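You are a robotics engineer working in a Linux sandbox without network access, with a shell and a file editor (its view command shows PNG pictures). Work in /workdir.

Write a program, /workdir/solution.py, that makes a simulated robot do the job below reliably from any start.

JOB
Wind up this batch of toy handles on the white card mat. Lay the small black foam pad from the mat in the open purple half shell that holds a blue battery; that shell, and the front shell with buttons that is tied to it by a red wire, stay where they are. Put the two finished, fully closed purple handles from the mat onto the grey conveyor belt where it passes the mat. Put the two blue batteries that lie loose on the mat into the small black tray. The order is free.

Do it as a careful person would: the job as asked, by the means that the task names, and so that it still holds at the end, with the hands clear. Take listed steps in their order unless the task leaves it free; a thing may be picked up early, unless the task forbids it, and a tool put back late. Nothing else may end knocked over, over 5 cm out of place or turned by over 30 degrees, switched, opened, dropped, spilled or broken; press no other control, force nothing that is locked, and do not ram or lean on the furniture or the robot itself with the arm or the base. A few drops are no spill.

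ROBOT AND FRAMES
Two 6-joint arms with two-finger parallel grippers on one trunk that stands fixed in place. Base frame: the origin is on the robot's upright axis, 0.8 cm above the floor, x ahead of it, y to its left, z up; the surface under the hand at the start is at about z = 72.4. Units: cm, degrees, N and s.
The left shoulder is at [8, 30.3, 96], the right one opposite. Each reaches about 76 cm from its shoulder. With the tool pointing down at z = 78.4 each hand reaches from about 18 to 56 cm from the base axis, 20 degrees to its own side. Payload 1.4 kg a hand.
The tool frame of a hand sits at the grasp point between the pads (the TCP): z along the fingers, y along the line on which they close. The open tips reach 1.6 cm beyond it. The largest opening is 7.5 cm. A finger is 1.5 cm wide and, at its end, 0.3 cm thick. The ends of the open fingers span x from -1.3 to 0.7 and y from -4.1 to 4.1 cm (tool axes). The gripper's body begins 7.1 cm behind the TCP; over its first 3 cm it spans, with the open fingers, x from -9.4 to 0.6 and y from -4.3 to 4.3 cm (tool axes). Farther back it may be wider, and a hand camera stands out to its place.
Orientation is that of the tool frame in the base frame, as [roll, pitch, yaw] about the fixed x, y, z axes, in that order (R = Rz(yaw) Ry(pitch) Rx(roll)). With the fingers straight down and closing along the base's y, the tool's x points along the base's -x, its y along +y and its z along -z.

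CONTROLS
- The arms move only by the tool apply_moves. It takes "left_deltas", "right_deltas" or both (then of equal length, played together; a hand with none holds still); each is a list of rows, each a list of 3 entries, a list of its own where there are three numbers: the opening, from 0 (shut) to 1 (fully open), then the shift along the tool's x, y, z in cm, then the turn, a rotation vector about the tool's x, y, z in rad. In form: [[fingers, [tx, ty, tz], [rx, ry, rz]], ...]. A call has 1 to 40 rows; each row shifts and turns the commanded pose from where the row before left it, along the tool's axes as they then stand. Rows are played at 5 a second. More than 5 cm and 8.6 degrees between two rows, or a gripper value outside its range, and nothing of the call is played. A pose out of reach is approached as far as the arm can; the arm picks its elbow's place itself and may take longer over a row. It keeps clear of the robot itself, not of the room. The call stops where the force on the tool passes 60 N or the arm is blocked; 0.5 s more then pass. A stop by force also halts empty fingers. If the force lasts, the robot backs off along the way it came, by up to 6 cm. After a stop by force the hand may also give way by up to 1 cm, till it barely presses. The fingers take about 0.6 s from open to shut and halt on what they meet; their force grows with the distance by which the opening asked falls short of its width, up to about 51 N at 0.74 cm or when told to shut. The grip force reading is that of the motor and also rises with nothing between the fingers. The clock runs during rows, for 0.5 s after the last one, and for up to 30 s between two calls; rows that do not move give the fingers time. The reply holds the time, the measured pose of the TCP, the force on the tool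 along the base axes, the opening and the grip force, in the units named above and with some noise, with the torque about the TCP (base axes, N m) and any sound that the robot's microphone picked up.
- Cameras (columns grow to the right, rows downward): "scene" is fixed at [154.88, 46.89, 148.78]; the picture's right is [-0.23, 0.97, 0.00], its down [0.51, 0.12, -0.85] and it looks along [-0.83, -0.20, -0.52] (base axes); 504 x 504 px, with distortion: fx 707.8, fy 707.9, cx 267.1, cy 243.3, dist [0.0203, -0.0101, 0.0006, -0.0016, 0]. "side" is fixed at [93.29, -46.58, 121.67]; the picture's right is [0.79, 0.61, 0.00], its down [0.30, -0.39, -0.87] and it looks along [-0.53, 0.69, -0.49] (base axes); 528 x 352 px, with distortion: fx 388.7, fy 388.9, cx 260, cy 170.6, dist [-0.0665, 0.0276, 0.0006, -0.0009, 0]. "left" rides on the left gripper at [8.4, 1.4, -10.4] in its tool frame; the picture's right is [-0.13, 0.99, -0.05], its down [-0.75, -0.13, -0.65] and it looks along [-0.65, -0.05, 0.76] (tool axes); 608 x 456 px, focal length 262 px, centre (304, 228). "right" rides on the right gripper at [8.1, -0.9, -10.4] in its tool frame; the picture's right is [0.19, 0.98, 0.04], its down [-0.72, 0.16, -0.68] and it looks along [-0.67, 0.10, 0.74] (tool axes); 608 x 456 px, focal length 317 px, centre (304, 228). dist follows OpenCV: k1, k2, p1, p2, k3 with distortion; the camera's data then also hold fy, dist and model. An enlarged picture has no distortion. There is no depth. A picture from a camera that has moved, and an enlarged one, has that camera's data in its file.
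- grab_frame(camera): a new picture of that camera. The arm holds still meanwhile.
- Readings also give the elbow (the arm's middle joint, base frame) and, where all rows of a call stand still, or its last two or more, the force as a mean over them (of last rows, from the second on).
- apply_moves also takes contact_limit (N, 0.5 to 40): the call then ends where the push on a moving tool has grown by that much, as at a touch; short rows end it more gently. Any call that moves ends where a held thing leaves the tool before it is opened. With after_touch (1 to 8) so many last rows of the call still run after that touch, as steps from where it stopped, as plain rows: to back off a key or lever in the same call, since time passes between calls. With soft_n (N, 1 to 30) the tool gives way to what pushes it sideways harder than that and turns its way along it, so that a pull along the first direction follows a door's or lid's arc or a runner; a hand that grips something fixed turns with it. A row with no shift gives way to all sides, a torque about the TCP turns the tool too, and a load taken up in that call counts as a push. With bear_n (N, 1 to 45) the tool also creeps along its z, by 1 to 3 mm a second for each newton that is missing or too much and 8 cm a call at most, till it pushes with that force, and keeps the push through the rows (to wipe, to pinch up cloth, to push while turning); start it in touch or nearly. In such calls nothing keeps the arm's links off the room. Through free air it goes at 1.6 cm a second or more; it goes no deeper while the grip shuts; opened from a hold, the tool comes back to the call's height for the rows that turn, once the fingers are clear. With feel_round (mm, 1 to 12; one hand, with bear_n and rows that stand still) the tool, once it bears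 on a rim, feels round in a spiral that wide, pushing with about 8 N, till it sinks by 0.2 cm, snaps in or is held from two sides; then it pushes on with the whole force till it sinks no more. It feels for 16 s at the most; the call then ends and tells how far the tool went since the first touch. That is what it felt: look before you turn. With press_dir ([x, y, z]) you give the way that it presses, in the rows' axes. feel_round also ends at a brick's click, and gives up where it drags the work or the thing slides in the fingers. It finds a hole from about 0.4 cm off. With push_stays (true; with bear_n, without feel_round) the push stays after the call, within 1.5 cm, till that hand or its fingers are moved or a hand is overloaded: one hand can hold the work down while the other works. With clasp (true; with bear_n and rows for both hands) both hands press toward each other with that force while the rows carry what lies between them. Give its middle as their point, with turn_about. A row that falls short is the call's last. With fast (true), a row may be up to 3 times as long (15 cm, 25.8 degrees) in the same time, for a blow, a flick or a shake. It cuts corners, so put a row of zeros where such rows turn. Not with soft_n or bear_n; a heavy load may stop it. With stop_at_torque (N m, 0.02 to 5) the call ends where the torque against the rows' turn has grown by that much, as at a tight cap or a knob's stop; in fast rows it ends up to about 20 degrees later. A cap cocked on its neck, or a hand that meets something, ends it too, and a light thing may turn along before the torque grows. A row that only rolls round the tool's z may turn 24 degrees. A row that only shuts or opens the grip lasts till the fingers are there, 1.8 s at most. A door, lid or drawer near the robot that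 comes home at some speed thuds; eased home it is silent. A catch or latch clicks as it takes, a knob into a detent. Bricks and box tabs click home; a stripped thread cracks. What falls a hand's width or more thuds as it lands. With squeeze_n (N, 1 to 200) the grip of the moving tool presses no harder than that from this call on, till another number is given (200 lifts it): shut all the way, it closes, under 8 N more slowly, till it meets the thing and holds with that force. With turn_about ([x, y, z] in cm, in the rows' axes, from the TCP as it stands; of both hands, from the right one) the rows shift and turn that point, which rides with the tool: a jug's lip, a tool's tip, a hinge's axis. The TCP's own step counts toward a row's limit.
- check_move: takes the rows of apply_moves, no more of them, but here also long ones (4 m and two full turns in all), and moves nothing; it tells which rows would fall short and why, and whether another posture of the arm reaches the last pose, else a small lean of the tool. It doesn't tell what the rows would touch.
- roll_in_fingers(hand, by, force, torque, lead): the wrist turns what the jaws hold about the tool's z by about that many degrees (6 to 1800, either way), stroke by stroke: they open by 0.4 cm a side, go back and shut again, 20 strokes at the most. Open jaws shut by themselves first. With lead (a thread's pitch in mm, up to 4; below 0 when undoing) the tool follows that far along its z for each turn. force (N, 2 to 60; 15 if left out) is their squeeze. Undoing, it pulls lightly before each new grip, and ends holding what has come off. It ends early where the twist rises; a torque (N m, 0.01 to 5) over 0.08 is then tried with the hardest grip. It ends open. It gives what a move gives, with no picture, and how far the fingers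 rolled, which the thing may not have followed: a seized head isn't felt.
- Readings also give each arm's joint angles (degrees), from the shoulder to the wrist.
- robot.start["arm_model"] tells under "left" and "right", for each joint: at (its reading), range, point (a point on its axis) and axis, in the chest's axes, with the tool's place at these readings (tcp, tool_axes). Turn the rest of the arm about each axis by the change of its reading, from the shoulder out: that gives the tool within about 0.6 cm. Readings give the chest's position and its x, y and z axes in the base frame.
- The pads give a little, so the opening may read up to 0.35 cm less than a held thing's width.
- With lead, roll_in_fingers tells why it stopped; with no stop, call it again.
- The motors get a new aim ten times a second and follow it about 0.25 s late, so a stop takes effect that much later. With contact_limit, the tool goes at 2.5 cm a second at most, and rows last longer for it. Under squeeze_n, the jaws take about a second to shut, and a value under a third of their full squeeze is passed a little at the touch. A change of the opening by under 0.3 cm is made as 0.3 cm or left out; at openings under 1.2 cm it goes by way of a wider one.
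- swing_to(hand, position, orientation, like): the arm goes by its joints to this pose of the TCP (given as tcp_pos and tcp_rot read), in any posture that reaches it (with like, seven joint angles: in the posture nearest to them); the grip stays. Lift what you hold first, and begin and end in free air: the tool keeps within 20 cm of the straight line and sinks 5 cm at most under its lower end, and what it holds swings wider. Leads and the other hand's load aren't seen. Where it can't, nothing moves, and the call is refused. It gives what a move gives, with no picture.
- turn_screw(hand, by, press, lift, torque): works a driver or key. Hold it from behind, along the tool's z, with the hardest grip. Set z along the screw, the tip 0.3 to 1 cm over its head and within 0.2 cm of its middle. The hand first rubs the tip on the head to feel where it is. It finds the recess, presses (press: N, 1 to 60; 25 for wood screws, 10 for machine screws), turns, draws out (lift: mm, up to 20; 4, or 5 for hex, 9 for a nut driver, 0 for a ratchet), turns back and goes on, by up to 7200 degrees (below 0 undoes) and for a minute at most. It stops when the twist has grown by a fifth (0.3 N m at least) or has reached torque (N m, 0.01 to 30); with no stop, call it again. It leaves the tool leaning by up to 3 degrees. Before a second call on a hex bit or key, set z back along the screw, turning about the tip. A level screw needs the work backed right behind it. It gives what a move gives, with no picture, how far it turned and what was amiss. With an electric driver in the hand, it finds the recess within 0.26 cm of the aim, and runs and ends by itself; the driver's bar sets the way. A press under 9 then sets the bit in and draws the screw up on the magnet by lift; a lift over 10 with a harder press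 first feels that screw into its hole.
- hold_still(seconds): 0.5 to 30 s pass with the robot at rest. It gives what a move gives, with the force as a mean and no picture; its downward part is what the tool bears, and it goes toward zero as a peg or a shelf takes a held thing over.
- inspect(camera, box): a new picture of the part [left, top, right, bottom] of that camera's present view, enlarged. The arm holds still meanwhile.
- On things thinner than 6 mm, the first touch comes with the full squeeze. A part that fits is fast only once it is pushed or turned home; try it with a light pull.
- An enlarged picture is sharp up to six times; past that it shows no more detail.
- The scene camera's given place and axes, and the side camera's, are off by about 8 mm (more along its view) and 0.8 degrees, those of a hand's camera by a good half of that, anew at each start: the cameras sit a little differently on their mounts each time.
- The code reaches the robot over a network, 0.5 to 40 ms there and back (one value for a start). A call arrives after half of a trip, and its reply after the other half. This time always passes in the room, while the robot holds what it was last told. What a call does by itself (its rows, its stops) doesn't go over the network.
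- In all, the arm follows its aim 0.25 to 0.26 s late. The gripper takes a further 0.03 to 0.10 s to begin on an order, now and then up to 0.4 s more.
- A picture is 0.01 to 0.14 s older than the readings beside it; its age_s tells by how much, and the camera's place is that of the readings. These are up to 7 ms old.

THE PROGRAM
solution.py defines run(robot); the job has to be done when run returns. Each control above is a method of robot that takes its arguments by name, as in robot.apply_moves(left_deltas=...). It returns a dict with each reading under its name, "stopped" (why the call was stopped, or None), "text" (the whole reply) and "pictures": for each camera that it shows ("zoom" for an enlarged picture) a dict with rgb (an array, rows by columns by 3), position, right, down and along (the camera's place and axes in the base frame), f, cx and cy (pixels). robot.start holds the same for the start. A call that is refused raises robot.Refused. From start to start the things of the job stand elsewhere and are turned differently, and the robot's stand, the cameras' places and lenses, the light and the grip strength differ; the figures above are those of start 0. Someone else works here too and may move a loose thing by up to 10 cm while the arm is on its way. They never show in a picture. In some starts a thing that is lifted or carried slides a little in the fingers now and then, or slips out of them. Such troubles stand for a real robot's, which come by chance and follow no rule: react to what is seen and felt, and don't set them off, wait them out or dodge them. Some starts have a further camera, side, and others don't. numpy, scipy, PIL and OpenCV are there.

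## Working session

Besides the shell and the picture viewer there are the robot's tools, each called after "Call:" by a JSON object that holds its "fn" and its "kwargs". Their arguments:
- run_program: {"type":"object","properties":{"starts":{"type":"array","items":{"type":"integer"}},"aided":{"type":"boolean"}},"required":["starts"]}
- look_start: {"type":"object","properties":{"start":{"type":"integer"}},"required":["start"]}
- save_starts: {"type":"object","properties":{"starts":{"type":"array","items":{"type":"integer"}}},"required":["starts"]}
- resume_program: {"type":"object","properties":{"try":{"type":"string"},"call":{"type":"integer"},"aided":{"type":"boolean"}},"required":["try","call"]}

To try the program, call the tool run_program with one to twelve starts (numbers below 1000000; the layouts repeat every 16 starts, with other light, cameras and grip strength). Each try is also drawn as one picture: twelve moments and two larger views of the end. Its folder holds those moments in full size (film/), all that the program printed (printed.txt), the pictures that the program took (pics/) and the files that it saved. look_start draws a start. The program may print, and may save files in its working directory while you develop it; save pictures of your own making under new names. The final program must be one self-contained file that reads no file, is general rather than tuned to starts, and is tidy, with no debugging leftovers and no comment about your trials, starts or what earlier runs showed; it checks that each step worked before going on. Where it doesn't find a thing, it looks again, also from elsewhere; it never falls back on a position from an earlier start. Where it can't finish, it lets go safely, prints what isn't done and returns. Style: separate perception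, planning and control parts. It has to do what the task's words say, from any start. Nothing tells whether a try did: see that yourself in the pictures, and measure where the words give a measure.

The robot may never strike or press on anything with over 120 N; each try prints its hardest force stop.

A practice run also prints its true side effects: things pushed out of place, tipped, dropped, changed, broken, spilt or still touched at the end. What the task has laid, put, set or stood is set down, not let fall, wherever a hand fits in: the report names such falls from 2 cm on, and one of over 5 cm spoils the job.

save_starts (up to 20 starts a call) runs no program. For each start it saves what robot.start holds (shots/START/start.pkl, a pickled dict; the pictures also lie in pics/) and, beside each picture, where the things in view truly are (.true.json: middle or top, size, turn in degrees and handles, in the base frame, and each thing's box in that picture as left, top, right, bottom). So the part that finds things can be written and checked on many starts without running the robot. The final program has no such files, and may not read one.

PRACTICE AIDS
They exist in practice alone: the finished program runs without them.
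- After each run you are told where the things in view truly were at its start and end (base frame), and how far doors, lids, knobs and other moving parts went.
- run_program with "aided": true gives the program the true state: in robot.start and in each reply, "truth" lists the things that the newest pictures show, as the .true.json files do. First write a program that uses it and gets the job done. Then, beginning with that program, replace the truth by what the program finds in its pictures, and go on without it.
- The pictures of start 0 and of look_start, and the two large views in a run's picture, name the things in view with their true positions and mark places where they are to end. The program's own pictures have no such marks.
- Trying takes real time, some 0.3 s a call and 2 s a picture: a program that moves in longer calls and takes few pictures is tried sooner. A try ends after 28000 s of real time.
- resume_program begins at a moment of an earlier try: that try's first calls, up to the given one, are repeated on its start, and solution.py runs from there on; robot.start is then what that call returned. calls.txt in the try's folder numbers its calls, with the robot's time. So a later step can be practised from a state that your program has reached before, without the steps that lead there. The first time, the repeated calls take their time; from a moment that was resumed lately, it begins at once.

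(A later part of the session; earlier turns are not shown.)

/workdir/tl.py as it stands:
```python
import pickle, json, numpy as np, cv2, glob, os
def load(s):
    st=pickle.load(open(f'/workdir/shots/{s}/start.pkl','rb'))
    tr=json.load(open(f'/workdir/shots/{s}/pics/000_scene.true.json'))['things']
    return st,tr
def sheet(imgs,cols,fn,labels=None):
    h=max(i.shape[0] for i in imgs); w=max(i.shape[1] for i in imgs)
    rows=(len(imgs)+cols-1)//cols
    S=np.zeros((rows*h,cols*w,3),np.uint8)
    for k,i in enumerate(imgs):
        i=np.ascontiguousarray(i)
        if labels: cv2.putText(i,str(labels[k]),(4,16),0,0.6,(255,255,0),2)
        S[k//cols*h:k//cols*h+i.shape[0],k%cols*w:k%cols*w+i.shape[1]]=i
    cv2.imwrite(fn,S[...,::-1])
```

```bash
cd /workdir/runs/003_start0 && ls . pics film | head -70 | tr '\n' ' '; grep -E "^(go|pic)" printed.txt | cut -c1-170; sed -n 3,6p printed.txt | cut -c1-400; head -5 calls.txt | cut -c1-300; python3 -c "
import sys; sys.path.insert(0,'/workdir')
from tl import *
L=pickle.load(open('log.pkl','rb'))
print(L[1][1].keys())
I=[list(r['pictures'].values())[0]['rgb'] for c,r in L[1:]]
sheet([I[k] for k in (1,2,3,5,7,9,11,13,14)],3,'/workdir/view/a.png',(1,2,3,5,7,9,11,13,14))
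"
```

```text
.: calls.txt film film.png log.pkl pics printed.txt solution.py  film: 00_0s.png 01_5s.png 02_5s.png 03_10s.png 04_16s.png 05_21s.png 06_21s.png 07_26s.png 08_31s.png 09_33s.png 10_33s.png 11_33s.png  pics: 000_left.json 000_left.png 000_right.json 000_right.png 000_scene.json 000_scene.png 000_side.json 000_side.png 001_zoom.json 001_zoom.png 002_zoom.json 002_zoom.png 003_zoom.json 003_zoom.png 006_left.json 006_left.png 010_left.json 010_left.png 011_zoom.json 011_zoom.png 013_left.json 013_left.png 014_zoom.json 014_zoom.png 016_left.json 016_left.png 017_zoom.json 017_zoom.png 019_left.json 019_left.png 021_zoom.json 021_zoom.png 023_left.json 023_left.png 025_left.json 025_left.png 027_left.json 027_left.png 052_left.json 052_left.png 053_zoom.json 053_zoom.png 056_zoom.json 056_zoom.png 057_zoom.json 057_zoom.png pic scene [130, 190, 470, 350] {'zoom': ((504, 504, 3), 1050.0, 202.9, 212.4, array([-0.8292, -0.1976, -0.5228]))} None 5 0.7
pic scene [270, 230, 400, 320] {'zoom': ((504, 504, 3), 2742.8, -11.3, 129.2, array([-0.8292, -0.1976, -0.5228]))} None 5 0.4
pic scene [325, 240, 409, 324] {'zoom': ((504, 504, 3), 4245.6, -347.5, 20.0, array([-0.8292, -0.1976, -0.5228]))} None 5 0.3
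go right [ 25. -25. 100.] err [0.19 0.28 0.02] [-0.1  0.  -0.2] F [1.9, 1.3, -0.5] w 7.5 0.1 None 2.8 [] 1.4
go left [45.2 27.1 84.5] err [-0.04  0.15  0.22] [ 0.2 -0.6 -0.3] F [-8.4, 2.1, 0.8] w 7.5 0.0 None 4.7 [] 1.0
pic left None {'left': ((456, 608, 3), 262.5, 304.0, 228.0, array([ 0.6608, -0.0525, -0.7488]))} None 5 0.5
go left [45.2 27.1 84.5] err [-0.01  0.15  0.21] [ 0.2 -0.7 -0.3] F [-5.6, 1.1, -0.6] w 7.5 0.0 None 5.5 [] 0.4
go left [45.2 27.1 78.5] err [0.28 0.17 0.5 ] [ 0.2 -0.6 -0.3] F [3.6, -0.3, 2.0] w 7.5 0.1 None 6.6 [] 0.8
pic left None {'left': ((456, 608, 3), 262.5, 304.0, 228.0, array([ 0.6605, -0.0525, -0.7489]))} None 5 0.5
pic left [180, 0, 420, 300] {'zoom': ((456, 608, 3), 399.1, 310.1, 346.6, array([ 0.6604, -0.0526, -0.749 ]))} None 5 0.4
go left [39.2 27.1 78.5] err [-0.11  0.16 -0.27] [ 0.3  0.7 -0.3] F [7.2, -1.8, -2.5] w 7.5 0.1 None 7.8 [] 0.6
pic left None {'left': ((456, 608, 3), 262.5, 304.0, 228.0, array([ 0.6431, -0.0521, -0.764 ]))} None 5 0.4
pic left [180, 0, 420, 300] {'zoom': ((456, 608, 3), 399.1, 310.1, 346.6, array([ 0.643 , -0.0519, -0.7641]))} None 5 0.4
go left [44.5 39.  80.5] err [-0.03  0.08  0.05] [ 0.5 -0.5  0.3] F [-8.4, -1.5, 0.2] w 7.5 0.1 None 9.5 [] 0.9
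pic left None {'left': ((456, 608, 3), 262.5, 304.0, 228.0, array([ 0.66  , -0.0416, -0.7501]))} None 5 0.4
pic left [200, 40, 400, 240] {'zoom': ((456, 608, 3), 598.6, 313.1, 428.6, array([ 0.6601, -0.0415, -0.75  ]))} None 5 0.4
go left [41.5 39.  76.5] err [ 0.03  0.08 -0.32] [ 0.2  0.4 -0.2] F [5.9, 1.0, -2.0] w 3.81 0.1 None 10.5 [] 0.5
pic left None {'left': ((456, 608, 3), 262.5, 304.0, 228.0, array([ 0.6473, -0.0506, -0.7606]))} None 5 0.4
pic left [200, 100, 400, 300] {'zoom': ((456, 608, 3), 598.6, 313.1, 291.8, array([ 0.6472, -0.0506, -0.7606]))} None 5 0.4
go left [30.  34.  78.5] err [-0.11  0.02 -0.04] [ 0.1  0.5 -0.2] F [5.9, 2.1, -2.3] w 7.5 0.0 None 12.2 [] 1.0
pic left None {'left': ((456, 608, 3), 262.5, 304.0, 228.0, array([ 0.6458, -0.0533, -0.7617]))} None 5 0.5
go left [30.  34.  78.5] err [-0.12 -0.07 -0.02] [ 0.1  0.6 -0.3] F [1.6, 0.8, -0.7] w 3.81 0.1 None 13.2 [] 0.5
pic left None {'left': ((456, 608, 3), 262.5, 304.0, 228.0, array([ 0.6447, -0.0535, -0.7626]))} None 5 0.4
go left [30.  34.  78.5] err [-0.13 -0.13 -0.03] [0.1 0.6 0.2] F [2.2, 1.4, -0.4] w 0.0 39.5 None 14.3 [] 0.6
pic left None {'left': ((456, 608, 3), 262.5, 304.0, 228.0, array([ 0.6448, -0.0484, -0.7628]))} None 5 0.4
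go left [30.2 34.  78.5] err [-0.35 -0.13 -0.04] [0.1 0.7 0.2] F [-1.6, 0.3, -0.6] w 2.99 0.0 None 15.1 [] 0.4
go left [30.4 34.  78.5] err [-0.26 -0.06  0.02] [0.2 0.3 0.2] F [-3.6, -0.5, 1.4] w 2.99 0.1 None 15.8 [] 0.4
go left [30.6 34.  78.5] err [-0.16 -0.04  0.14] [ 0.2 -0.1  0.2] F [-3.2, -0.7, 0.9] w 2.99 0.1 None 16.5 [] 0.6
go left [30.8 34.  78.5] err [-0.06  0.01  0.1 ] [ 0.2 -0.2  0.2] F [-3.6, 1.0, 0.0] w 2.99 0.0 None 17.2 [] 0.4
go left [30.6 34.  78.5] err [0.17 0.06 0.11] [ 0.2 -0.3  0.2] F [0.2, -0.2, 0.4] w 2.99 0.0 None 17.9 [] 0.4
go left [30.4 34.  78.5] err [0.07 0.03 0.01] [0.2 0.1 0.3] F [2.9, 0.9, -1.1] w 2.99 0.0 None 18.7 [] 0.4
go left [30.2 34.  78.5] err [-0.06 -0.02 -0.11] [0.1 0.6 0.2] F [2.7, 1.4, -1.6] w 2.99 0.1 None 19.4 [] 0.4
go left [30.  34.  78.5] err [-0.08 -0.06 -0.16] [0.1 0.8 0.2] F [2.9, 0.5, -1.2] w 2.99 0.1 None 20.1 [] 0.4
go left [29.8 34.  78.5] err [-0.14 -0.04 -0.18] [0.1 0.8 0.3] F [2.7, 0.5, -0.7] w 2.99 0.0 None 20.8 [] 0.4
go left [29.6 34.  78.5] err [-0.08 -0.06 -0.25] [0.1 0.8 0.3] F [2.9, 0.8, -1.3] w 2.99 0.1 None 21.5 [] 0.6
go left [29.6 34.2 78.5] err [-0.09 -0.12 -0.22] [0.1 0.7 0.2] F [4.2, 0.5, -1.3] w 2.99 0.1 None 22.2 [] 0.4
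go left [29.6 34.4 78.5] err [-0.08 -0.06 -0.22] [0.1 0.6 0.2] F [1.7, -0.6, 0.6] w 2.99 0.1 None 23.0 [] 0.4
go left [29.6 34.6 78.5] err [-0.15 -0.14 -0.21] [0.1 0.7 0.2] F [-0.2, -0.4, -1.6] w 2.99 0.1 None 23.7 [] 0.4
go left [29.6 34.8 78.5] err [-0.16 -0.09 -0.2 ] [0.1 0.6 0.2] F [1.6, -1.4, -1.2] w 2.99 0.0 None 24.4 [] 0.4
go left [29.6 34.8 78.7] err [-0.18 -0.1  -0.37] [0.1 0.7 0.2] F [2.8, -0.9, -2.7] w 2.99 0.0 None 25.1 [] 0.4
go left [29.6 34.8 78.9] err [-0.24 -0.12 -0.35] [0.1 0.7 0.2] F [0.3, -1.4, -2.8] w 2.99 0.0 None 25.9 [] 0.4
go left [29.6 34.8 79.1] err [-0.29 -0.13 -0.36] [0.1 0.7 0.2] F [-1.9, -1.7, -1.4] w 2.99 0.0 None 26.6 [] 0.6
go left [29.6 34.8 79.3] err [-0.35 -0.15 -0.47] [0.1 0.8 0.2] F [0.7, -0.4, -2.4] w 2.99 0.1 None 27.3 [] 0.4
go left [29.6 34.8 76.5] err [ 0.23 -0.04  0.19] [ 0.3 -0.4  0.2] F [0.3, 0.1, 1.7] w 2.99 0.0 None 28.2 [] 0.5
go left [29.6 34.8 72.5] err [ 0.25 -0.06  1.55] [ 0.3 -0.3  0.2] F [0.0, -0.6, 1.1] w 2.99 0.0 stopped in row 13 (left hand): the force on the tool changed by as much as
pic left None {'left': ((456, 608, 3), 262.5, 304.0, 228.0, array([ 0.6562, -0.0464, -0.753 ]))} None 5 0.6
pic side [200, 80, 330, 170] {'zoom': ((354, 528, 3), 1520.5, 244.0, 356.4, array([-0.5345,  0.6861, -0.4934]))} None 5 0.4
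pic side [170, 0, 370, 170] {'zoom': ((354, 528, 3), 795.6, 242.7, 355.3, array([-0.5345,  0.6861, -0.4934]))} None 5 0.5
pic scene [270, 120, 420, 270] {'zoom': ((504, 504, 3), 2377.1, -9.8, 414.0, array([-0.8292, -0.1976, -0.5228]))} None 5 0.4
pic scene None {'scene': ((504, 504, 3), 707.8, 267.1, 243.3, array([-0.8292, -0.1976, -0.5228]))} None 5 0.4
1.48 times; it has an f, cx and cy of its own
pic scene [270, 230, 400, 320] {'zoom': ((504, 504, 3), 2742.8, -11.3, 129.2, array([-0.8292, -0.1976, -0.5228]))} None 5 0.4
pic scene [325, 240, 409, 324] {'zoom': ((504, 504, 3), 4245.6, -347.5, 20.0, array([-0.8292, -0.1976, -0.5228]))} None 5 0.3
go right [ 25. -25. 100.] err [0.19 0.28 0.02] [-0.1  0.  -0.2] F [1.9, 1.3, -0.5] w 7.5 0.1 None 2.8 [] 1.4
1 0.1 s inspect
2 0.1 s inspect
3 0.1 s inspect
4 2.8 s apply_moves
5 4.7 s apply_moves
dict_keys(['stopped', 'text', '1.48 times; it has an f, cx and cy of its own', 'truth', 'pictures'])
```

View /workdir/view/a.png

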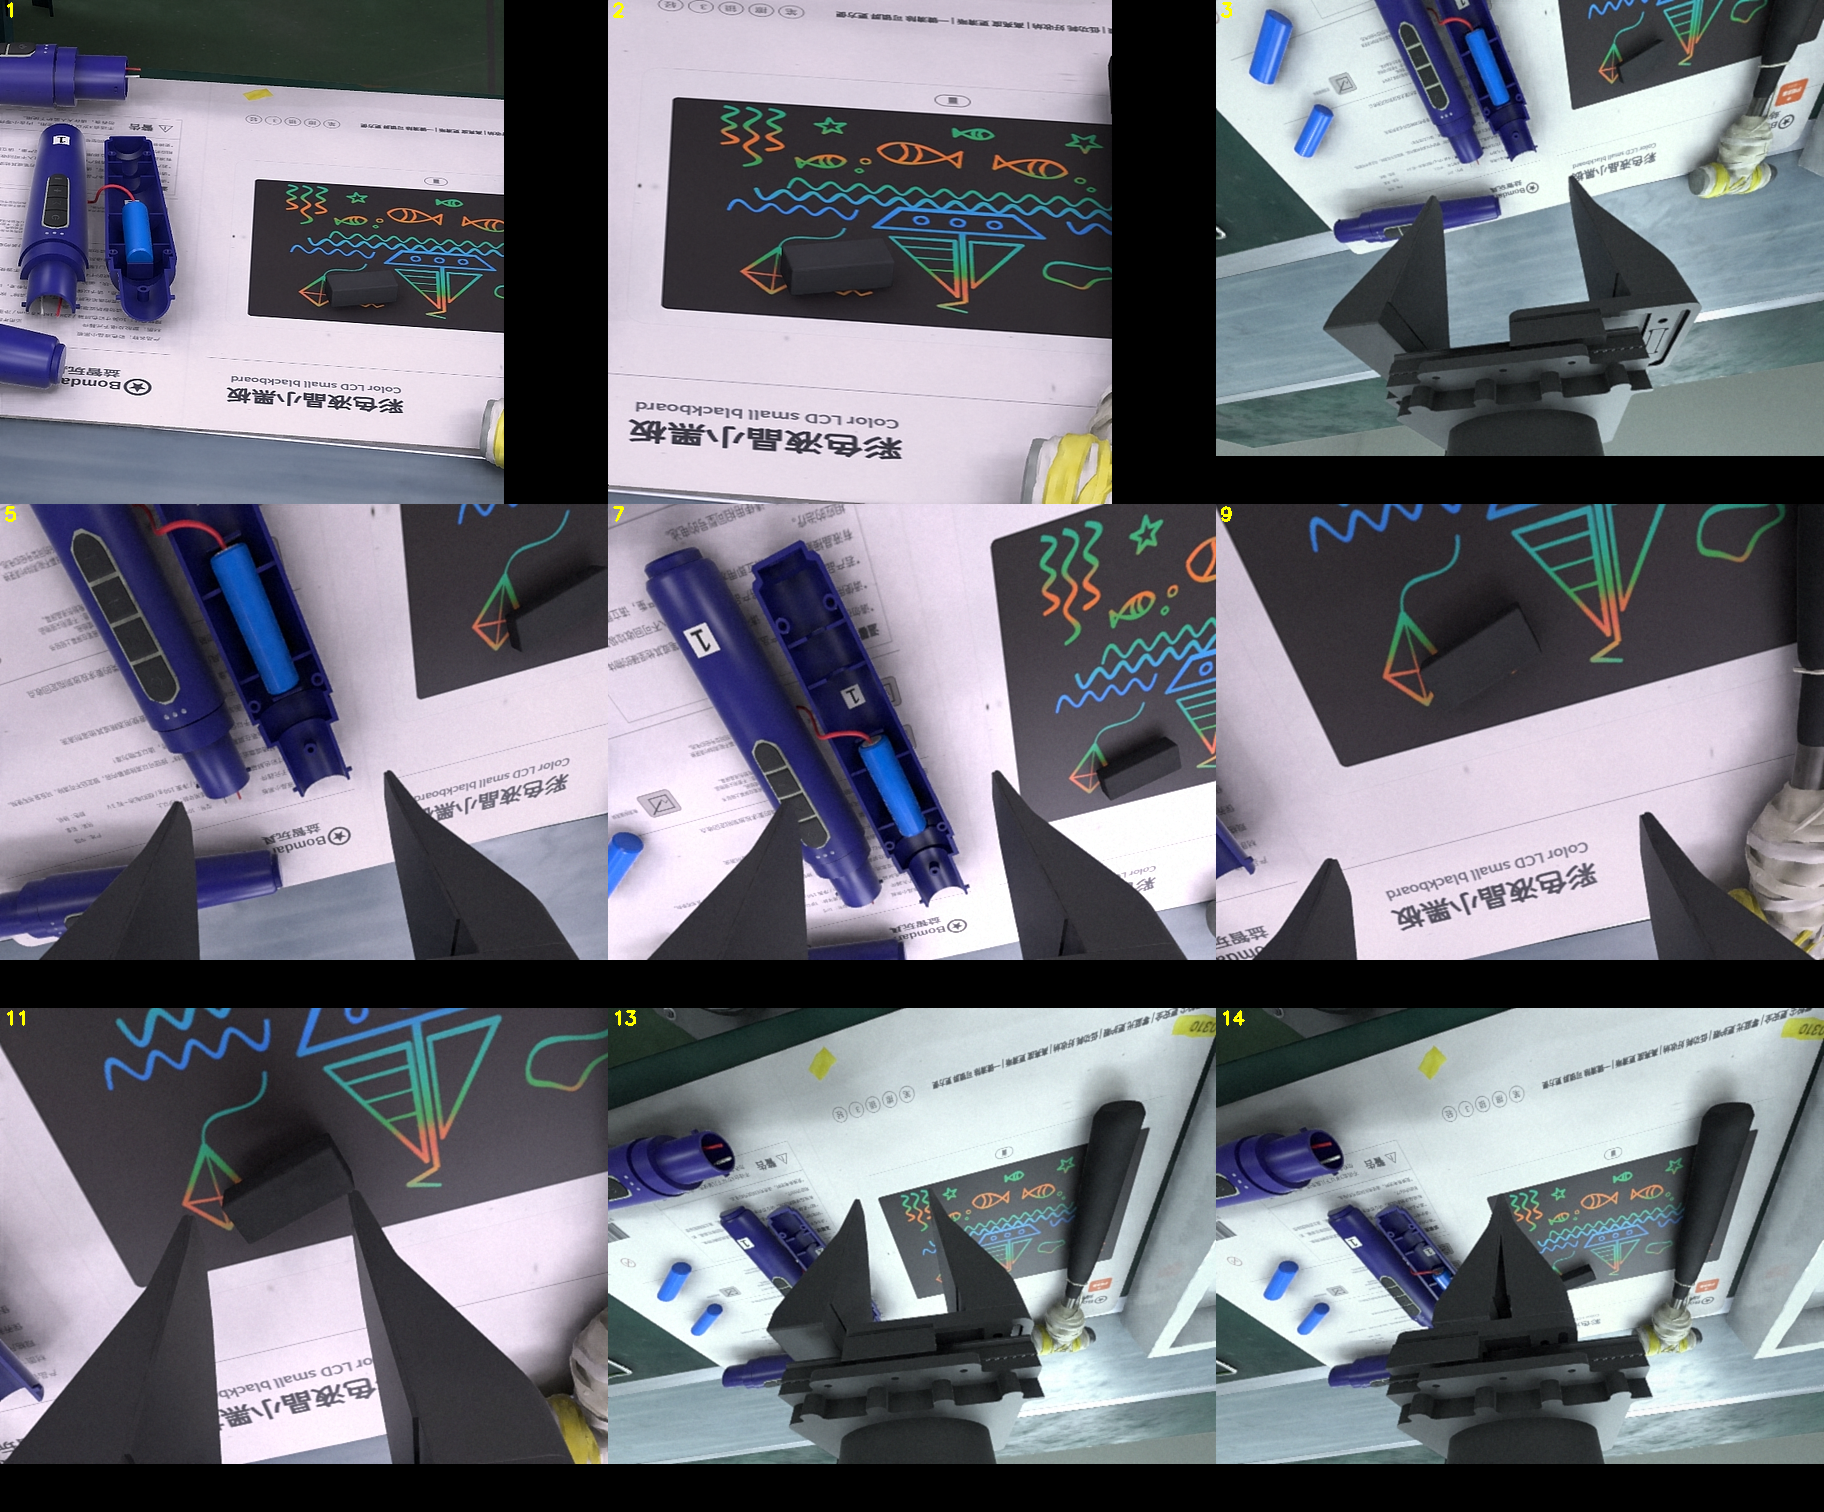

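```bash
cd /workdir && mkdir -p src && cat > src/a_geom.py <<'E'
"""Wind up a batch of toy handles: pad into the open shell, handles onto the belt,
loose batteries into the black tray.

Parts: geometry, perception, planning, control, job.  Lengths are in cm and angles
in radians; a pose is a 4 x 4 matrix in the base frame.
"""
from dataclasses import dataclass, field, replace

import cv2
import numpy as np
from scipy import ndimage
from scipy.optimize import least_squares, minimize
from scipy.spatial.transform import Rotation

DEG = np.pi / 180
UP = np.array([0.0, 0.0, 1.0])
TIP_REACH = 1.6         # how far the fingertips reach beyond the TCP
MAX_OPENING = 7.5


# ======================================================================================
# Geometry
# ======================================================================================

def make_pose(axes, place):
    axes, place = np.asarray(axes, float), np.asarray(place, float)
    pose = np.zeros(np.broadcast_shapes(axes.shape[:-2], place.shape[:-1]) + (4, 4))
    pose[..., :3, :3], pose[..., :3, 3], pose[..., 3, 3] = axes, place, 1.0
    return pose


def turn(vector):
    vector = np.asarray(vector, float)
    return Rotation.from_rotvec(vector.reshape(-1, 3)).as_matrix().reshape(vector.shape + (3,))


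def turn_vector(matrix):
    return Rotation.from_matrix(matrix).as_rotvec()


def shifted(pose, shift):
    return make_pose(pose[..., :3, :3], pose[..., :3, 3] + shift)


def nudged(pose, change):
    """The pose shifted by change[:3] and turned about its own origin by change[3:]."""
    return make_pose(turn(change[3:]) @ pose[:3, :3], pose[:3, 3] + change[:3])


def transform(pose, points):
    return points @ np.swapaxes(pose[..., :3, :3], -1, -2) + pose[..., None, :3, 3]


def heading(yaw):
    return np.stack([np.cos(yaw), np.sin(yaw), np.zeros_like(yaw, float)], -1)


def wrapped(angle, period=2 * np.pi):
    return (angle + period / 2) % period - period / 2


def unit(vector):
    return vector / np.linalg.norm(vector, axis=-1, keepdims=True)


def dot(a, b):
    return np.sum(a * b, axis=-1)


def combinations(*values):
    """Every combination of the given values, as one flat array for each of them."""
    return [grid.ravel() for grid in np.meshgrid(*values, indexing="ij")]


class Kinematics:
    """Closed-form model of an arm.  Its joints: azimuth, shoulder, elbow, wrist pitch,
    wrist swing and roll, the last two counted from the middle of their ranges."""

    def __init__(self, model, chest):
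        point, axis = np.array(model["point"]) + chest, np.array(model["axis"])
        at, span = np.radians(model["at"]), np.radians(model["range"])
        outward = np.cross(axis[1], UP)
        upper, fore = point[3] - point[1], point[4] - point[3]
        link = point[5] - point[4]
        link -= axis[5] * (link @ axis[5])
        self.base = np.array([point[0][0], point[0][1], point[1][2]])
        self.shoulder = (point[1] - point[0]) @ outward
        self.upper, self.fore, self.link = (np.linalg.norm(v) for v in (upper, fore, link))
        self.crook = np.arctan2(fore @ outward, fore[2]) - at[1] - at[3]
        self.tool = np.array(model["tool_axes"]) @ (model["tcp"] + chest - point[4] - link)
        swing, roll = np.ptp(span[5:], axis=1) / 2
        self.limits = np.array([np.sort(span[0] * axis[0][2]), span[1], span[3], span[4],
                                [-swing, swing], [-roll, roll]])

    def chain(self, joints):
        """The places of shoulder, elbow, pitch joint and wrist, and the tool's pose."""
        azimuth, shoulder, elbow, pitch, swing, roll = joints
        outward, sideways = heading(azimuth), heading(azimuth + np.pi / 2)
        points = [self.base + self.shoulder * outward]
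        for length, angle in ((self.upper, shoulder), (self.fore, shoulder + elbow + self.crook),
                              (self.link, shoulder + elbow + pitch)):
            along = np.sin(angle) * outward + np.cos(angle) * UP
            points.append(points[-1] + length * along)
        inward = np.cos(angle) * outward - np.sin(angle) * UP
        across = np.cos(swing) * sideways - np.sin(swing) * along
        axes = np.column_stack([np.cos(roll) * inward + np.sin(roll) * across,
                                np.cos(roll) * across - np.sin(roll) * inward,
                                np.cos(swing) * along + np.sin(swing) * sideways])
        return np.array(points), make_pose(axes, points[-1] + axes @ self.tool)

    def forward(self, joints):
        return self.chain(joints)[1]

    def inverse(self, poses):
        """Joints for the poses, and their least margin to a limit (below 0: out of reach)."""
        x, z = poses[..., :3, 0], poses[..., :3, 2]
        wrist = poses[..., :3, 3] - poses[..., :3, :3] @ self.tool - self.base
        azimuth = np.arctan2(wrist[..., 1], wrist[..., 0])
        outward, sideways = heading(azimuth), heading(azimuth + np.pi / 2)
        swing = np.arcsin(np.clip(dot(z, sideways), -1, 1))
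        slope = np.arctan2(dot(z, outward), z[..., 2]) % (2 * np.pi)
        inward = np.cos(slope)[..., None] * outward - np.sin(slope)[..., None] * UP
        roll = np.arctan2(dot(x, np.cross(z, inward)), dot(x, inward))
        out = dot(wrist, outward) - self.shoulder - self.link * np.sin(slope)
        rise = wrist[..., 2] - self.link * np.cos(slope)
        stretch = ((out ** 2 + rise ** 2 - self.upper ** 2 - self.fore ** 2)
                   / (2 * self.upper * self.fore))
        bend = np.arccos(np.clip(stretch, -1, 1))
        shoulder = np.arctan2(out, rise) - np.arctan2(self.fore * np.sin(bend),
                                                      self.upper + self.fore * np.cos(bend))
        elbow = bend - self.crook
        joints = np.stack([azimuth, shoulder, elbow, slope - shoulder - elbow, swing, roll], -1)
        margin = np.minimum(joints - self.limits[:, 0], self.limits[:, 1] - joints).min(-1)
        return joints, np.minimum(margin, (bend - 14 * DEG) / 2)
E
cat >> tl.py <<'E'
def alltruth(s):
    T=[]
    for k in range(s%16,64,16):
      for f in glob.glob(f'/workdir/shots/{k}/pics/*.true.json'):
        for t in json.load(open(f))['things']:
            t.pop('box',None)
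            p=np.array(t.get('centre',t.get('top')))
            if not any(u['name']==t['name'] and ('top' in u)==('top' in t) and np.linalg.norm(np.array(u.get('centre',u.get('top')))-p)<1.5 for u in T): T.append(t)
    return T
def get(T,name,top=False): return [t for t in T if t['name'].startswith(name) and ('top' in t)==top and 'button' not in t['name']]
E
cat > t1.py <<'E'
from tl import *
exec(open('src/a_geom.py').read())
np.set_printoptions(precision=2,suppress=True,linewidth=200)
for s in range(16):
    st,_=load(s); T=alltruth(s)
    K={h:Kinematics(st['arm_model'][h],np.array(st['chest position'])) for h in('left','right')}
    if s<3:
      for h,k in K.items():
        P=make_pose(Rotation.from_euler('xyz',st[h+'_tcp_rot'],degrees=True).as_matrix(),st[h+'_tcp_pos'])
        q,m=k.inverse(P); print(q/DEG,st[h+'_joint angles'],abs(k.forward(q)-P).max().round(5),k.tool,np.array([k.upper,k.fore,k.link,k.crook/DEG]))
    b=get(T,'conveyor',1)[0]; n=heading((b['yaw']+90)*DEG); t=np.cross(UP,n)
    m=get(T,'card mat',1); mc=np.array(m[0]['top']) if m else np.array(b['top'])+4.4*t
    o=f'{s:2d} '
    for h,k in K.items():
        d=lambda x:round(float(np.linalg.norm((np.array(x.get('centre',x.get('top')))-k.base)[:2])))
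        o+=f"| {h} edge {(np.array(b['top'])-k.base)@n-b['size'][1]/2:.0f} t {(k.base-mc)@t:4.0f} H{[d(x) for x in get(T,'finished')][:2]} B{[d(x) for x in get(T,'spare batt')]} T{d(get(T,'small parts',1)[0])} P{d(get(T,'foam pad')[0])} S{d(get(T,'toy handle number one')[0])} "
    print(o)
names={}
for s in range(16):
    for t in alltruth(s): names.setdefault(t['name'],(s,t.get('size')))
print(names)
E
python3 t1.py
```

```text
[  9.28  10.92 106.96  61.74   0.44   9.88] [-9.3, 10.9, 0.0, 107.0, 61.7, 90.5, -9.9] 0.0 [ 4.39 -0.   16.63] [ 26.4   25.22   7.4  -13.77]
[49.74 28.42 83.14 68.05  0.47 49.55] [49.7, 28.4, 0.0, 83.1, 68.1, 89.5, 49.5] 0.0 [ 4.39 -0.01 16.63] [ 26.39  25.23   7.4  -13.77]
 0 | left edge 49 t    3 H[48, 25] B[36, 41] T41 P37 S33 | right edge 55 t  -57 H[66, 51] B[53, 56] T36 P78 S66 
[-12.88   9.34 103.67  66.46   0.33 -12.88] [12.8, 9.3, 0.0, 103.7, 66.5, 90.4, 12.8] 0.0 [ 4.4  -0.   16.63] [ 26.4   25.23   7.4  -13.75]
[43.85 16.26 87.57 75.76  0.43 43.66] [43.9, 16.3, 0.0, 87.5, 75.8, 89.6, 43.7] 0.0 [ 4.41 -0.   16.63] [ 26.39  25.23   7.4  -13.76]
 1 | left edge 49 t   10 H[31, 50] B[41, 34] T51 P36 S35 | right edge 43 t  -50 H[39, 55] B[44, 42] T33 P66 S54 
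[-43.31  15.61  80.95  83.24  -0.5  -43.11] [43.3, 15.6, 0.0, 81.0, 83.2, 89.5, 43.1] 0.0 [ 4.4  -0.01 16.63] [ 26.4   25.22   7.4  -13.77]
[38.12  5.   87.12 87.65  0.46 38.02] [38.1, 5.0, 0.0, 87.1, 87.6, 89.6, 38.0] 0.0 [ 4.4   0.   16.63] [ 26.4   25.21   7.4  -13.76]
 2 | left edge 58 t   22 H[61, 44] B[53, 64] T69 P46 S48 | right edge 54 t  -38 H[57, 32] B[36, 46] T39 P62 S50 
 3 | left edge 49 t    7 H[25, 50] B[36, 39] T50 P36 S34 | right edge 49 t  -53 H[49, 60] B[48, 43] T42 P71 S60 
 4 | left edge 59 t   -7 H[53, 27] B[36, 46] T48 P47 S40 | right edge 99 t  -52 H[98, 76] B[82, 90] T84 P105 S94 
 5 | left edge 53 t    9 H[32, 55] B[44, 39] T48 P39 S38 | right edge 45 t  -51 H[42, 55] B[37, 46] T28 P67 S56 
 6 | left edge 56 t   21 H[64, 43] B[55, 60] T67 P43 S45 | right edge 60 t  -39 H[59, 37] B[44, 54] T44 P66 S55 
 7 | left edge 57 t    5 H[57, 29] B[41, 55] T51 P43 S39 | right edge 96 t  -41 H[95, 68] B[72, 87] T66 P96 S86 
 8 | left edge 54 t    7 H[31, 54] B[48, 39] T50 P39 S36 | right edge 55 t  -53 H[44, 61] B[56, 53] T35 P74 S62 
 9 | left edge 57 t    4 H[53, 29] B[48, 38] T54 P42 S38 | right edge 52 t  -56 H[65, 46] B[54, 50] T42 P76 S63 
10 | left edge 48 t    8 H[47, 27] B[40, 42] T50 P35 S33 | right edge 47 t  -52 H[61, 44] B[38, 45] T39 P69 S58 
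11 | left edge 67 t   19 H[49, 74] B[66, 67] T71 P53 S53 | right edge 60 t  -40 H[37, 59] B[49, 56] T41 P68 S55 
12 | left edge 57 t    4 H[54, 28] B[44, 41] T55 P43 S39 | right edge 59 t  -56 H[69, 52] B[47, 56] T47 P80 S67 
13 | left edge 60 t   16 H[40, 62] B[47, 52] T65 P45 S45 | right edge 67 t  -44 H[46, 68] B[50, 53] T53 P75 S64 
14 | left edge 60 t    7 H[30, 58] B[43, 51] T58 P45 S42 | right edge 65 t  -53 H[55, 70] B[51, 62] T50 P81 S68 
15 | left edge 54 t    2 H[25, 52] B[34, 44] T51 P39 S35 | right edge 53 t  -58 H[46, 64] B[47, 58] T44 P78 S64 
{'foam pad': (0, None), 'toy handle number one': (0, [3.6, 16.4, 1.8]), 'finished handle number twelve': (0, [3.6, 17.2, 3.5]), 'conveyor belt': (0, [56.3, 26.3]), 'finished handle number fourteen': (0, [3.6, 17.2, 3.5]), 'spare battery': (0, [1.3, 4.8, 1.3]), 'small parts tray': (0, [4.7, 10.6]), 'crumpled wad of tape': (0, [2.5, 1.7, 0.1]), 'card mat': (0, [46.0, 29.1]), 'battery': (0, [1.3, 4.8, 1.3]), 'battery lead': (0, None), 'toy handle number one minus button': (0, None), 'flat strip of tape': (0, [1.4, 0.8, 0.1]), 'finished handle number fourteen power button': (0, None), 'finished handle number twelve power button': (1, None), 'finished handle number twelve mode button': (1, None), 'toy handle number one plus button': (1, None), 'toy handle number one mode button': (1, None), 'toy handle number one power button': (1, None), 'front shell': (1, [3.6, 17.3, 2.2]), 'finished handle number fourteen minus button': (2, None), 'finished handle number fourteen plus button': (2, None), 'finished handle number fourteen mode button': (2, None), 'wire tool rest': (3, [5.4, 14.7, 5.5]), 'spare back shell': (3, [3.5, 16.1, 1.7]), 'finished handle number twelve minus button': (3, None), 'finished handle number twelve plus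 button': (3, None), 'shell tray': (8, [18.0, 26.4, 4.7]), 'cracked back shell': (8, [4.0, 18.3, 2.0]), 'start button': (8, None)}
```

```bash
cd /workdir && python3 - <<'E'
from tl import *
D={}
for s in range(16):
    T=alltruth(s)
    b=get(T,'conveyor',1)[0]
    c=np.array(get(T,'foam pad')[0]['corners']); d=c[1]-c[0]
    it=[('pad',get(T,'foam pad')[0]['centre'],round(float(np.degrees(np.arctan2(d[1],d[0])))))]
    for k,n in (('shell','toy handle number one'),('handle','finished'),('batt','spare batt')):
        it+=[(k,t['centre'],t['yaw']+90) for t in get(T,n)]
    t=get(T,'small parts',1)[0]; it.append(('tray',t['top'],t['yaw']+90))
    D[s]=dict(items=it,belt=(b['top'],b['yaw'],b['size']))
open('src/layouts.py','w').write('LAY='+repr(D)+'\n')
E
cat > src/collect.py <<'E'

import pickle
LOG=[]
def pack(p):
    p=dict(p); p['png']=cv2.imencode('.png',p.pop('rgb'))[1]; return p
def run(robot):
    st=robot.start; S=dict(st)
    sh=[t for t in st['truth'] if t['name']=='toy handle number one'][0]['centre']
    L=min(LAY.values(),key=lambda l:np.linalg.norm(np.array(l['items'][1][1])-sh))
    K={h:Kinematics(st['arm_model'][h],np.array(st['chest position'])) for h in('left','right')}
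    def pose(h): return make_pose(Rotation.from_euler('xyz',S[h+'_tcp_rot'],degrees=True).as_matrix(),S[h+'_tcp_pos'])
    def go(h,P,g=1):
        k=K[h];P0=pose(h);q0=k.inverse(P0)[0];q1=k.inverse(P)[0]
        n=2
        while True:
            W=[k.forward(q0+(q1-q0)*u) for u in np.linspace(0,1,n+1)]
            for w,u in zip(W,np.linspace(0,1,n+1)): w[2,3]=max(w[2,3],P0[2,3]+(P[2,3]-P0[2,3])*u)
            D=[np.linalg.inv(a)@b for a,b in zip(W,W[1:])]
            if max(np.linalg.norm(d[:3,3]) for d in D)<3.5 and max(np.linalg.norm(turn_vector(d[:3,:3])) for d in D)<8*DEG: break
            n+=1
        rows=[[g,d[:3,3].tolist(),turn_vector(d[:3,:3]).tolist()] for d in D]+[[g,[0,0,0],[0,0,0]]]
        for i in range(0,len(rows),40):
            r=robot.apply_moves(**{h+'_deltas':rows[i:i+40]}); S.update(r)
        Q=pose(h)
        print('go',h,P[:3,3].round(1),(q1/DEG).round(),'err',(Q-P)[:3,3].round(2),(turn_vector(Q[:3,:3]@P[:3,:3].T)/DEG).round(1),S[h+'_contact_force'],r['stopped'],file=F)
    def pic(tag,c,box=None):
        r=robot.grab_frame(camera=c) if box is None else robot.inspect(camera=c,box=[int(b) for b in box])
        LOG.append(dict(tag=tag,cam=c,box=box,pic=pack(list(r['pictures'].values())[0]),S={k:v for k,v in S.items() if k.startswith(('left_','right_'))},truth=r['truth']))
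    F=open('go.txt','w')
    z=L['belt'][0][2]+0.2
    for h in K:
        P=pose(h); P[2,3]=max(P[2,3],99); go(h,P)
    rot=L['belt'][1]>-60
    park={'left':K['left'].forward(np.radians([-45 if rot else 35,-5,90,80,0,0])),'right':K['right'].forward(np.radians([-35,-5,90,80,0,0]))}
    for h in ('right','left'): go(h,park[h])
    pic('scene','scene',[0,0,504,504])
    p=st['pictures']['scene']
    def proj(X):
        d=np.array(X)-p['position']; return np.array([d@p['right'],d@p['down']])/(d@p['along'])*p['f']+[p['cx'],p['cy']]
    n=heading((L['belt'][1]+92)*DEG);t=np.cross(UP,n);k=L['belt'][2][0]/56.3;mc=np.array(sh)+k*(2.9*t-0.6*n);mc[2]=z
    C=np.array([proj(mc+k*(a*t+b*n)) for a in(-38,24) for b in(-15,19)]);lo=C.min(0).clip(0,504);hi=C.max(0).clip(0,504)
    sz=126;N=np.ceil((hi-lo)/(sz-6)).astype(int)
    for x in np.linspace(lo[0],hi[0]-sz,N[0]):
        for y in np.linspace(lo[1],hi[1]-sz,N[1]):
            x0,y0=np.clip([x,y],0,504-sz).astype(int); pic('tile','scene',[x0,y0,x0+sz,y0+sz])
    cur=None;jobs=[]
    items=L['items']+[('mat',mc,L['belt'][1]+92),('matr',mc-14*t,L['belt'][1]+92+40),('belt',mc+n*(17.4*k+5)-10*t,L['belt'][1])]
    for name,c,yaw in items:
        a,b,f=combinations(np.arange(-60,61,5)*DEG,np.arange(-30,31,5)*DEG,[0,np.pi])
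        x=heading(yaw*DEG+f);R=np.stack([x,np.cross(-UP,x),np.broadcast_to(-UP,x.shape)],-1)@turn(a[:,None]*[1,0,0])@turn(b[:,None]*[0,1,0])
        best=None
        for h,kk in K.items():
            hs=[14,14] if name.startswith('mat') else [12,4.8] if name=='pad' else [12,7.5]
            P=[make_pose(R,[c[0],c[1],z+d]) for d in hs]
            m=np.minimum(kk.inverse(P[0])[1],kk.inverse(P[1])[1])
            cost=np.where(m>2*DEG,a*a*2+b*b+np.linalg.norm((c-kk.base)[:2])*1e-3,99);i=cost.argmin()
            if best is None or cost[i]<best[0]: best=(cost[i],h,P[0][i],P[1][i])
        if best[0]<99: jobs.append((best[1],name,best[2],best[3]))
        else: print('unreachable',name)
    for h,name,A,B in sorted(jobs,key=lambda j:j[0]):
        if cur and cur!=h: go(cur,park[cur])
        cur=h
        go(h,A); pic(name+'_hi',h,[0,0,608,456])
        if name.startswith('mat'):
            pic(name+'_raw',h); pic(name+'_tips',h,[180,120,420,300])
        else:
            if name in('pad','shell'): pic(name+'_hiz',h,[170,10,438,211])
            go(h,B); pic(name+'_lo',h,[0,0,608,456])
            if name in('pad','shell'): pic(name+'_loz',h,[170,40,438,241])
            go(h,A)
    go(cur,park[cur])
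    st=dict(st);st['pictures']={c:pack(p) for c,p in st['pictures'].items()}
    pickle.dump((st,LOG),open('log.pkl','wb'))
E
cat src/a_geom.py src/layouts.py src/collect.py > solution.py; df -h /workdir | tail -1
```

```text
/dev/vda        252G  1.5G   80G   2% /
```

Call:
{"fn": "run_program", "kwargs": {"starts": [11,4], "aided": true}}

```text
start 11: the program ran to its end; ended at 72 s after 65 calls; force stops 0; side effects: none; picture: runs/004_start11/film.png
truly, at the start (base frame, cm): foam pad middle [56.6, 14.7, 84.7]; toy handle number one middle [51.2, 2.0, 84.9], turned -88.0 degrees; finished handle number twelve middle [35.5, -8.5, 85.9], turned 174.0 degrees; conveyor belt top [84.9, -3.7, 83.8], turned -97.0 degrees; finished handle number fourteen middle [63.6, -16.5, 85.9], turned 163.0 degrees; spare battery middle [53.3, -15.5, 84.8], turned 93.0 degrees; small parts tray top [47.2, -27.6, 84.1], turned -93.0 degrees; spare battery middle [59.1, -10.9, 84.8], turned -130.0 degrees; flat strip of tape middle [40.4, 32.9, 84.1], turned -112.0 degrees; crumpled wad of tape middle [40.7, 36.0, 89.6], turned -22.0 degrees; small parts tray middle [47.2, -27.6, 84.9], turned -93.0 degrees; crumpled wad of tape middle [36.0, -20.4, 84.2], turned -135.0 degrees; wire tool rest middle [50.0, -37.3, 86.7], turned -95.0 degrees; crumpled wad of tape middle [32.1, -19.6, 84.2], turned -22.0 degrees; spare back shell middle [44.0, -43.7, 84.9], turned -95.0 degrees; spare back shell middle [40.8, -47.6, 84.9], turned 85.0 degrees
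truly, at the end (base frame, cm): foam pad middle [56.6, 14.7, 84.7]; toy handle number one middle [51.2, 2.0, 84.9], turned -88.0 degrees; finished handle number twelve middle [35.5, -8.5, 85.9], turned 174.0 degrees; conveyor belt top [84.9, -3.7, 83.8], turned -97.0 degrees; finished handle number fourteen middle [63.6, -16.5, 85.9], turned 163.0 degrees; spare battery middle [53.3, -15.5, 84.8], turned 93.0 degrees; small parts tray top [47.2, -27.6, 84.1], turned -93.0 degrees; spare battery middle [59.1, -10.9, 84.8], turned -130.0 degrees; crumpled wad of tape middle [40.7, 36.0, 89.6], turned -22.0 degrees; spare back shell middle [40.8, -47.6, 84.9], turned 85.0 degrees; shell tray middle [41.9, -49.8, 86.3], turned -95.0 degrees; spare back shell middle [44.0, -43.7, 84.9], turned -95.0 degrees; spare back shell middle [39.8, -56.2, 84.9], turned 85.0 degrees; cracked back shell middle [42.9, -52.3, 84.9], turned -95.0 degrees; flat strip of tape middle [40.4, 32.9, 84.1], turned -112.0 degrees; wire tool rest middle [50.0, -37.3, 86.7], turned -95.0 degrees
truly, parts that move: toy handle number one power button slides from 0 (shut) to 1 (open) mm: -0 at the start, -0 to -0 on the way, -0 at the end; toy handle number one mode button slides from 0 (shut) to 1 (open) mm: -0 at the start, -0 to -0 on the way, -0 at the end; finished handle number fourteen minus button slides from 0 (shut) to 1 (open) mm: -0 at the start, -0 to -0 on the way, -0 at the end; finished handle number twelve power button slides from 0 (shut) to 1 (open) mm: -0 at the start, -0 to -0 on the way, -0 at the end; finished handle number fourteen plus button slides from 0 (shut) to 1 (open) mm: -0 at the start, -0 to -0 on the way, -0 at the end; toy handle number one plus button slides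 from 0 (shut) to 1 (open) mm: -0 at the start, -0 to -0 on the way, -0 at the end; toy handle number one minus button slides from 0 (shut) to 1 (open) mm: -0 at the start, -0 to -0 on the way, -0 at the end; finished handle number twelve mode button slides from 0 (shut) to 1 (open) mm: -0 at the start, -0 to -0 on the way, -0 at the end

start 4: the program ran to its end; ended at 71 s after 64 calls; force stops 0; side effects: none; picture: runs/004_start4/film.png
truly, at the start (base frame, cm): foam pad middle [26.6, 72.5, 85.2]; toy handle number one middle [32.6, 60.1, 85.4], turned -39.0 degrees; finished handle number twelve middle [51.9, 56.9, 86.5], turned 47.0 degrees; conveyor belt top [59.0, 81.7, 84.4], turned -48.0 degrees; finished handle number fourteen middle [29.8, 42.6, 86.5], turned 43.0 degrees; spare battery middle [38.2, 45.0, 85.4], turned 145.0 degrees; small parts tray top [53.6, 38.9, 84.7], turned 128.0 degrees; spare battery middle [48.3, 48.9, 85.4], turned 23.0 degrees; crumpled wad of tape middle [36.4, 31.6, 84.7], turned 27.0 degrees; crumpled wad of tape middle [39.6, 34.0, 84.8], turned -86.0 degrees; finished handle number fourteen plus button middle [30.4, 42.1, 88.3], slid to -0.0 (shut 0.0, open 0.1); small parts tray middle [53.6, 38.9, 85.4], turned 128.0 degrees; finished handle number fourteen mode button middle [29.4, 43.1, 88.4], slid to -0.0 (shut 0.0, open 0.1); finished handle number fourteen power button middle [28.3, 44.3, 88.6], slid to -0.0 (shut 0.0, open 0.1); wire tool rest middle [61.4, 33.4, 87.2], turned -46.0 degrees; spare back shell middle [62.3, 24.7, 85.5], turned -46.0 degrees
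truly, at the end (base frame, cm): foam pad middle [26.6, 72.5, 85.2]; toy handle number one middle [32.6, 60.1, 85.4], turned -39.0 degrees; finished handle number twelve middle [51.9, 56.9, 86.5], turned 47.0 degrees; conveyor belt top [59.0, 81.7, 84.4], turned -48.0 degrees; finished handle number fourteen middle [29.8, 42.6, 86.5], turned 43.0 degrees; spare battery middle [38.2, 45.0, 85.4], turned 145.0 degrees; small parts tray top [53.6, 38.9, 84.7], turned 128.0 degrees; spare battery middle [48.3, 48.9, 85.4], turned 23.0 degrees; crumpled wad of tape middle [36.4, 31.6, 84.7], turned 27.0 degrees; finished handle number fourteen plus button middle [30.4, 42.1, 88.3], slid to -0.0 (shut 0.0, open 0.1); finished handle number fourteen mode button middle [29.4, 43.1, 88.4], slid to -0.0 (shut 0.0, open 0.1); finished handle number fourteen power button middle [28.3, 44.3, 88.6], slid to -0.0 (shut 0.0, open 0.1); small parts tray middle [53.6, 38.9, 85.4], turned 128.0 degrees; spare back shell middle [62.3, 24.7, 85.5], turned -46.0 degrees; spare back shell middle [63.2, 19.7, 85.5], turned 134.0 degrees
truly, parts that move: finished handle number fourteen plus button slides from 0 (shut) to 1 (open) mm: -0 at the start, -0 to -0 on the way, -0 at the end; finished handle number fourteen mode button slides from 0 (shut) to 1 (open) mm: -0 at the start, -0 to -0 on the way, -0 at the end; finished handle number fourteen power button slides from 0 (shut) to 1 (open) mm: -0 at the start, -0 to -0 on the way, -0 at the end; finished handle number fourteen minus button slides from 0 (shut) to 1 (open) mm: -0 at the start, -0 to -0 on the way, -0 at the end; toy handle number one power button slides from 0 (shut) to 1 (open) mm: -0 at the start, -0 to -0 on the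 way, -0 at the end; toy handle number one mode button slides from 0 (shut) to 1 (open) mm: -0 at the start, -0 to -0 on the way, -0 at the end; toy handle number one plus button slides from 0 (shut) to 1 (open) mm: -0 at the start, -0 to -0 on the way, -0 at the end; toy handle number one minus button slides from 0 (shut) to 1 (open) mm: -0 at the start, -0 to -0 on the way, -0 at the end
```

```bash
cd /workdir; cat runs/004_start11/go.txt | cut -c1-150 | awk 'NR%2==0'; cat >> tl.py <<'E'
def unpack(p):
    p=dict(p)
    if 'png' in p: p['rgb']=cv2.imdecode(p.pop('png'),1)
    return p
def loadlog(d):
    st,L=pickle.load(open(d+'/log.pkl','rb'))
    st['pictures']={c:unpack(p) for c,p in st['pictures'].items()}
    for l in L: l['pic']=unpack(l['pic'])
    return st,L
E
python3 -c "
from tl import *
st,L=loadlog('runs/004_start11')
L=[l for l in L if l['tag'] not in ('tile','scene') and not l['tag'].endswith(('raw','tips'))]
sheet([cv2.resize(l['pic']['rgb'],(380,285),interpolation=cv2.INTER_AREA) for l in L],5,'view/a.png',[l['tag']+l['cam'][0] for l in L])
"
```

```text
go right [ 39.9 -30.3  99. ] [-0. 25. 72. 83. -0. -0.] err [-0.08 -0.11 -0.51] [ 0.   1.  -0.1] [-0.4, -0.5, -1.3] None
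go left [ 26.9  44.7 106.1] [35. -5. 90. 80. -0.  0.] err [ 0.14 -0.13  0.24] [ 0.  -0.8  0.3] [-0.5, 0.4, 0.0] None
go left [56.6 14.7 88.8] [ -12.   47.   61.   61.   -1. -111.] err [ 0.05 -0.03  0.15] [-0.  -0.3  0.1] [0.0, -0.4, 0.6] None
go left [51.2  2.  96. ] [-32.  52.  35.  69.  10. -33.] err [ 0.15  0.26 -0.29] [-0.3  0.9  0.3] [-4.9, 3.1, -2.2] None
go left [51.2  2.  96. ] [-32.  52.  35.  69.  10. -33.] err [-0.07 -0.28  1.29] [-0.4 -1.4 -0.4] [-5.2, 3.3, -1.7] None
go left [ 26.9  44.7 106.1] [35. -5. 90. 80. -0.  0.] err [0.47 0.31 0.3 ] [-0.5 -0.5  0.1] [2.7, 1.1, 2.5] None
go right [35.5 -8.5 91.5] [ 41.  29.  84.  68.   0. -43.] err [0.32 0.07 0.17] [-0.  -0.2 -0. ] [-0.1, -0.3, 1.3] None
go right [ 63.6 -16.5  96. ] [  8.  52.  41.  62.   6. 113.] err [-0.12  0.2   1.26] [ 0.1 -0.8  0.4] [-6.9, 0.2, -1.8] None
go right [ 63.6 -16.5  96. ] [  8.  52.  41.  62.   6. 113.] err [-0.09  0.09  0.01] [ 0.2 -0.2 -0.1] [-4.2, 0.5, -1.7] None
go right [ 53.3 -15.5  91.5] [18. 44. 59. 58. -5. 14.] err [ 0.03 -0.01 -0.17] [ 0.2  0.  -0. ] [7.3, 2.4, 1.4] None
go right [ 59.1 -10.9  96. ] [  25.   51.   39.   72.   -3. -114.] err [ 0.09 -0.21  0.01] [-0.4  0.2 -0.6] [-5.5, -2.6, -1.8] None
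go right [ 59.1 -10.9  96. ] [  25.   51.   39.   72.   -3. -114.] err [ 0.04 -0.04  1.18] [ 0.6 -1.1  0.2] [-11.6, -5.5, -3.5] None
go right [ 47.2 -27.6  91.5] [ 3. 38. 68. 69. -1.  6.] err [-0.11  0.1  -0.09] [0.1 0.4 0. ] [6.6, 0.5, 1.3] None
go right [49.6 -8.6 98. ] [26. 44. 43. 73.  3. -9.] err [ 0.25 -0.29  0.91] [-0.  -0.8 -0.6] [0.0, -0.7, 0.7] None
go right [74.7 -6.8 91.5] [ 19.  66.  46.  10. -18. 104.] err [ 0.08  0.04 -0.13] [ 0.1  0.1 -0.1] [-1.6, -0.4, 1.6] None
go right [ 26.9 -44.7 106. ] [-35.  -5.  90.  80.   0.   0.] err [-0.06 -0.09  0.26] [-0.5 -0.7 -0.7] [3.0, -0.1, 1.9] None
```

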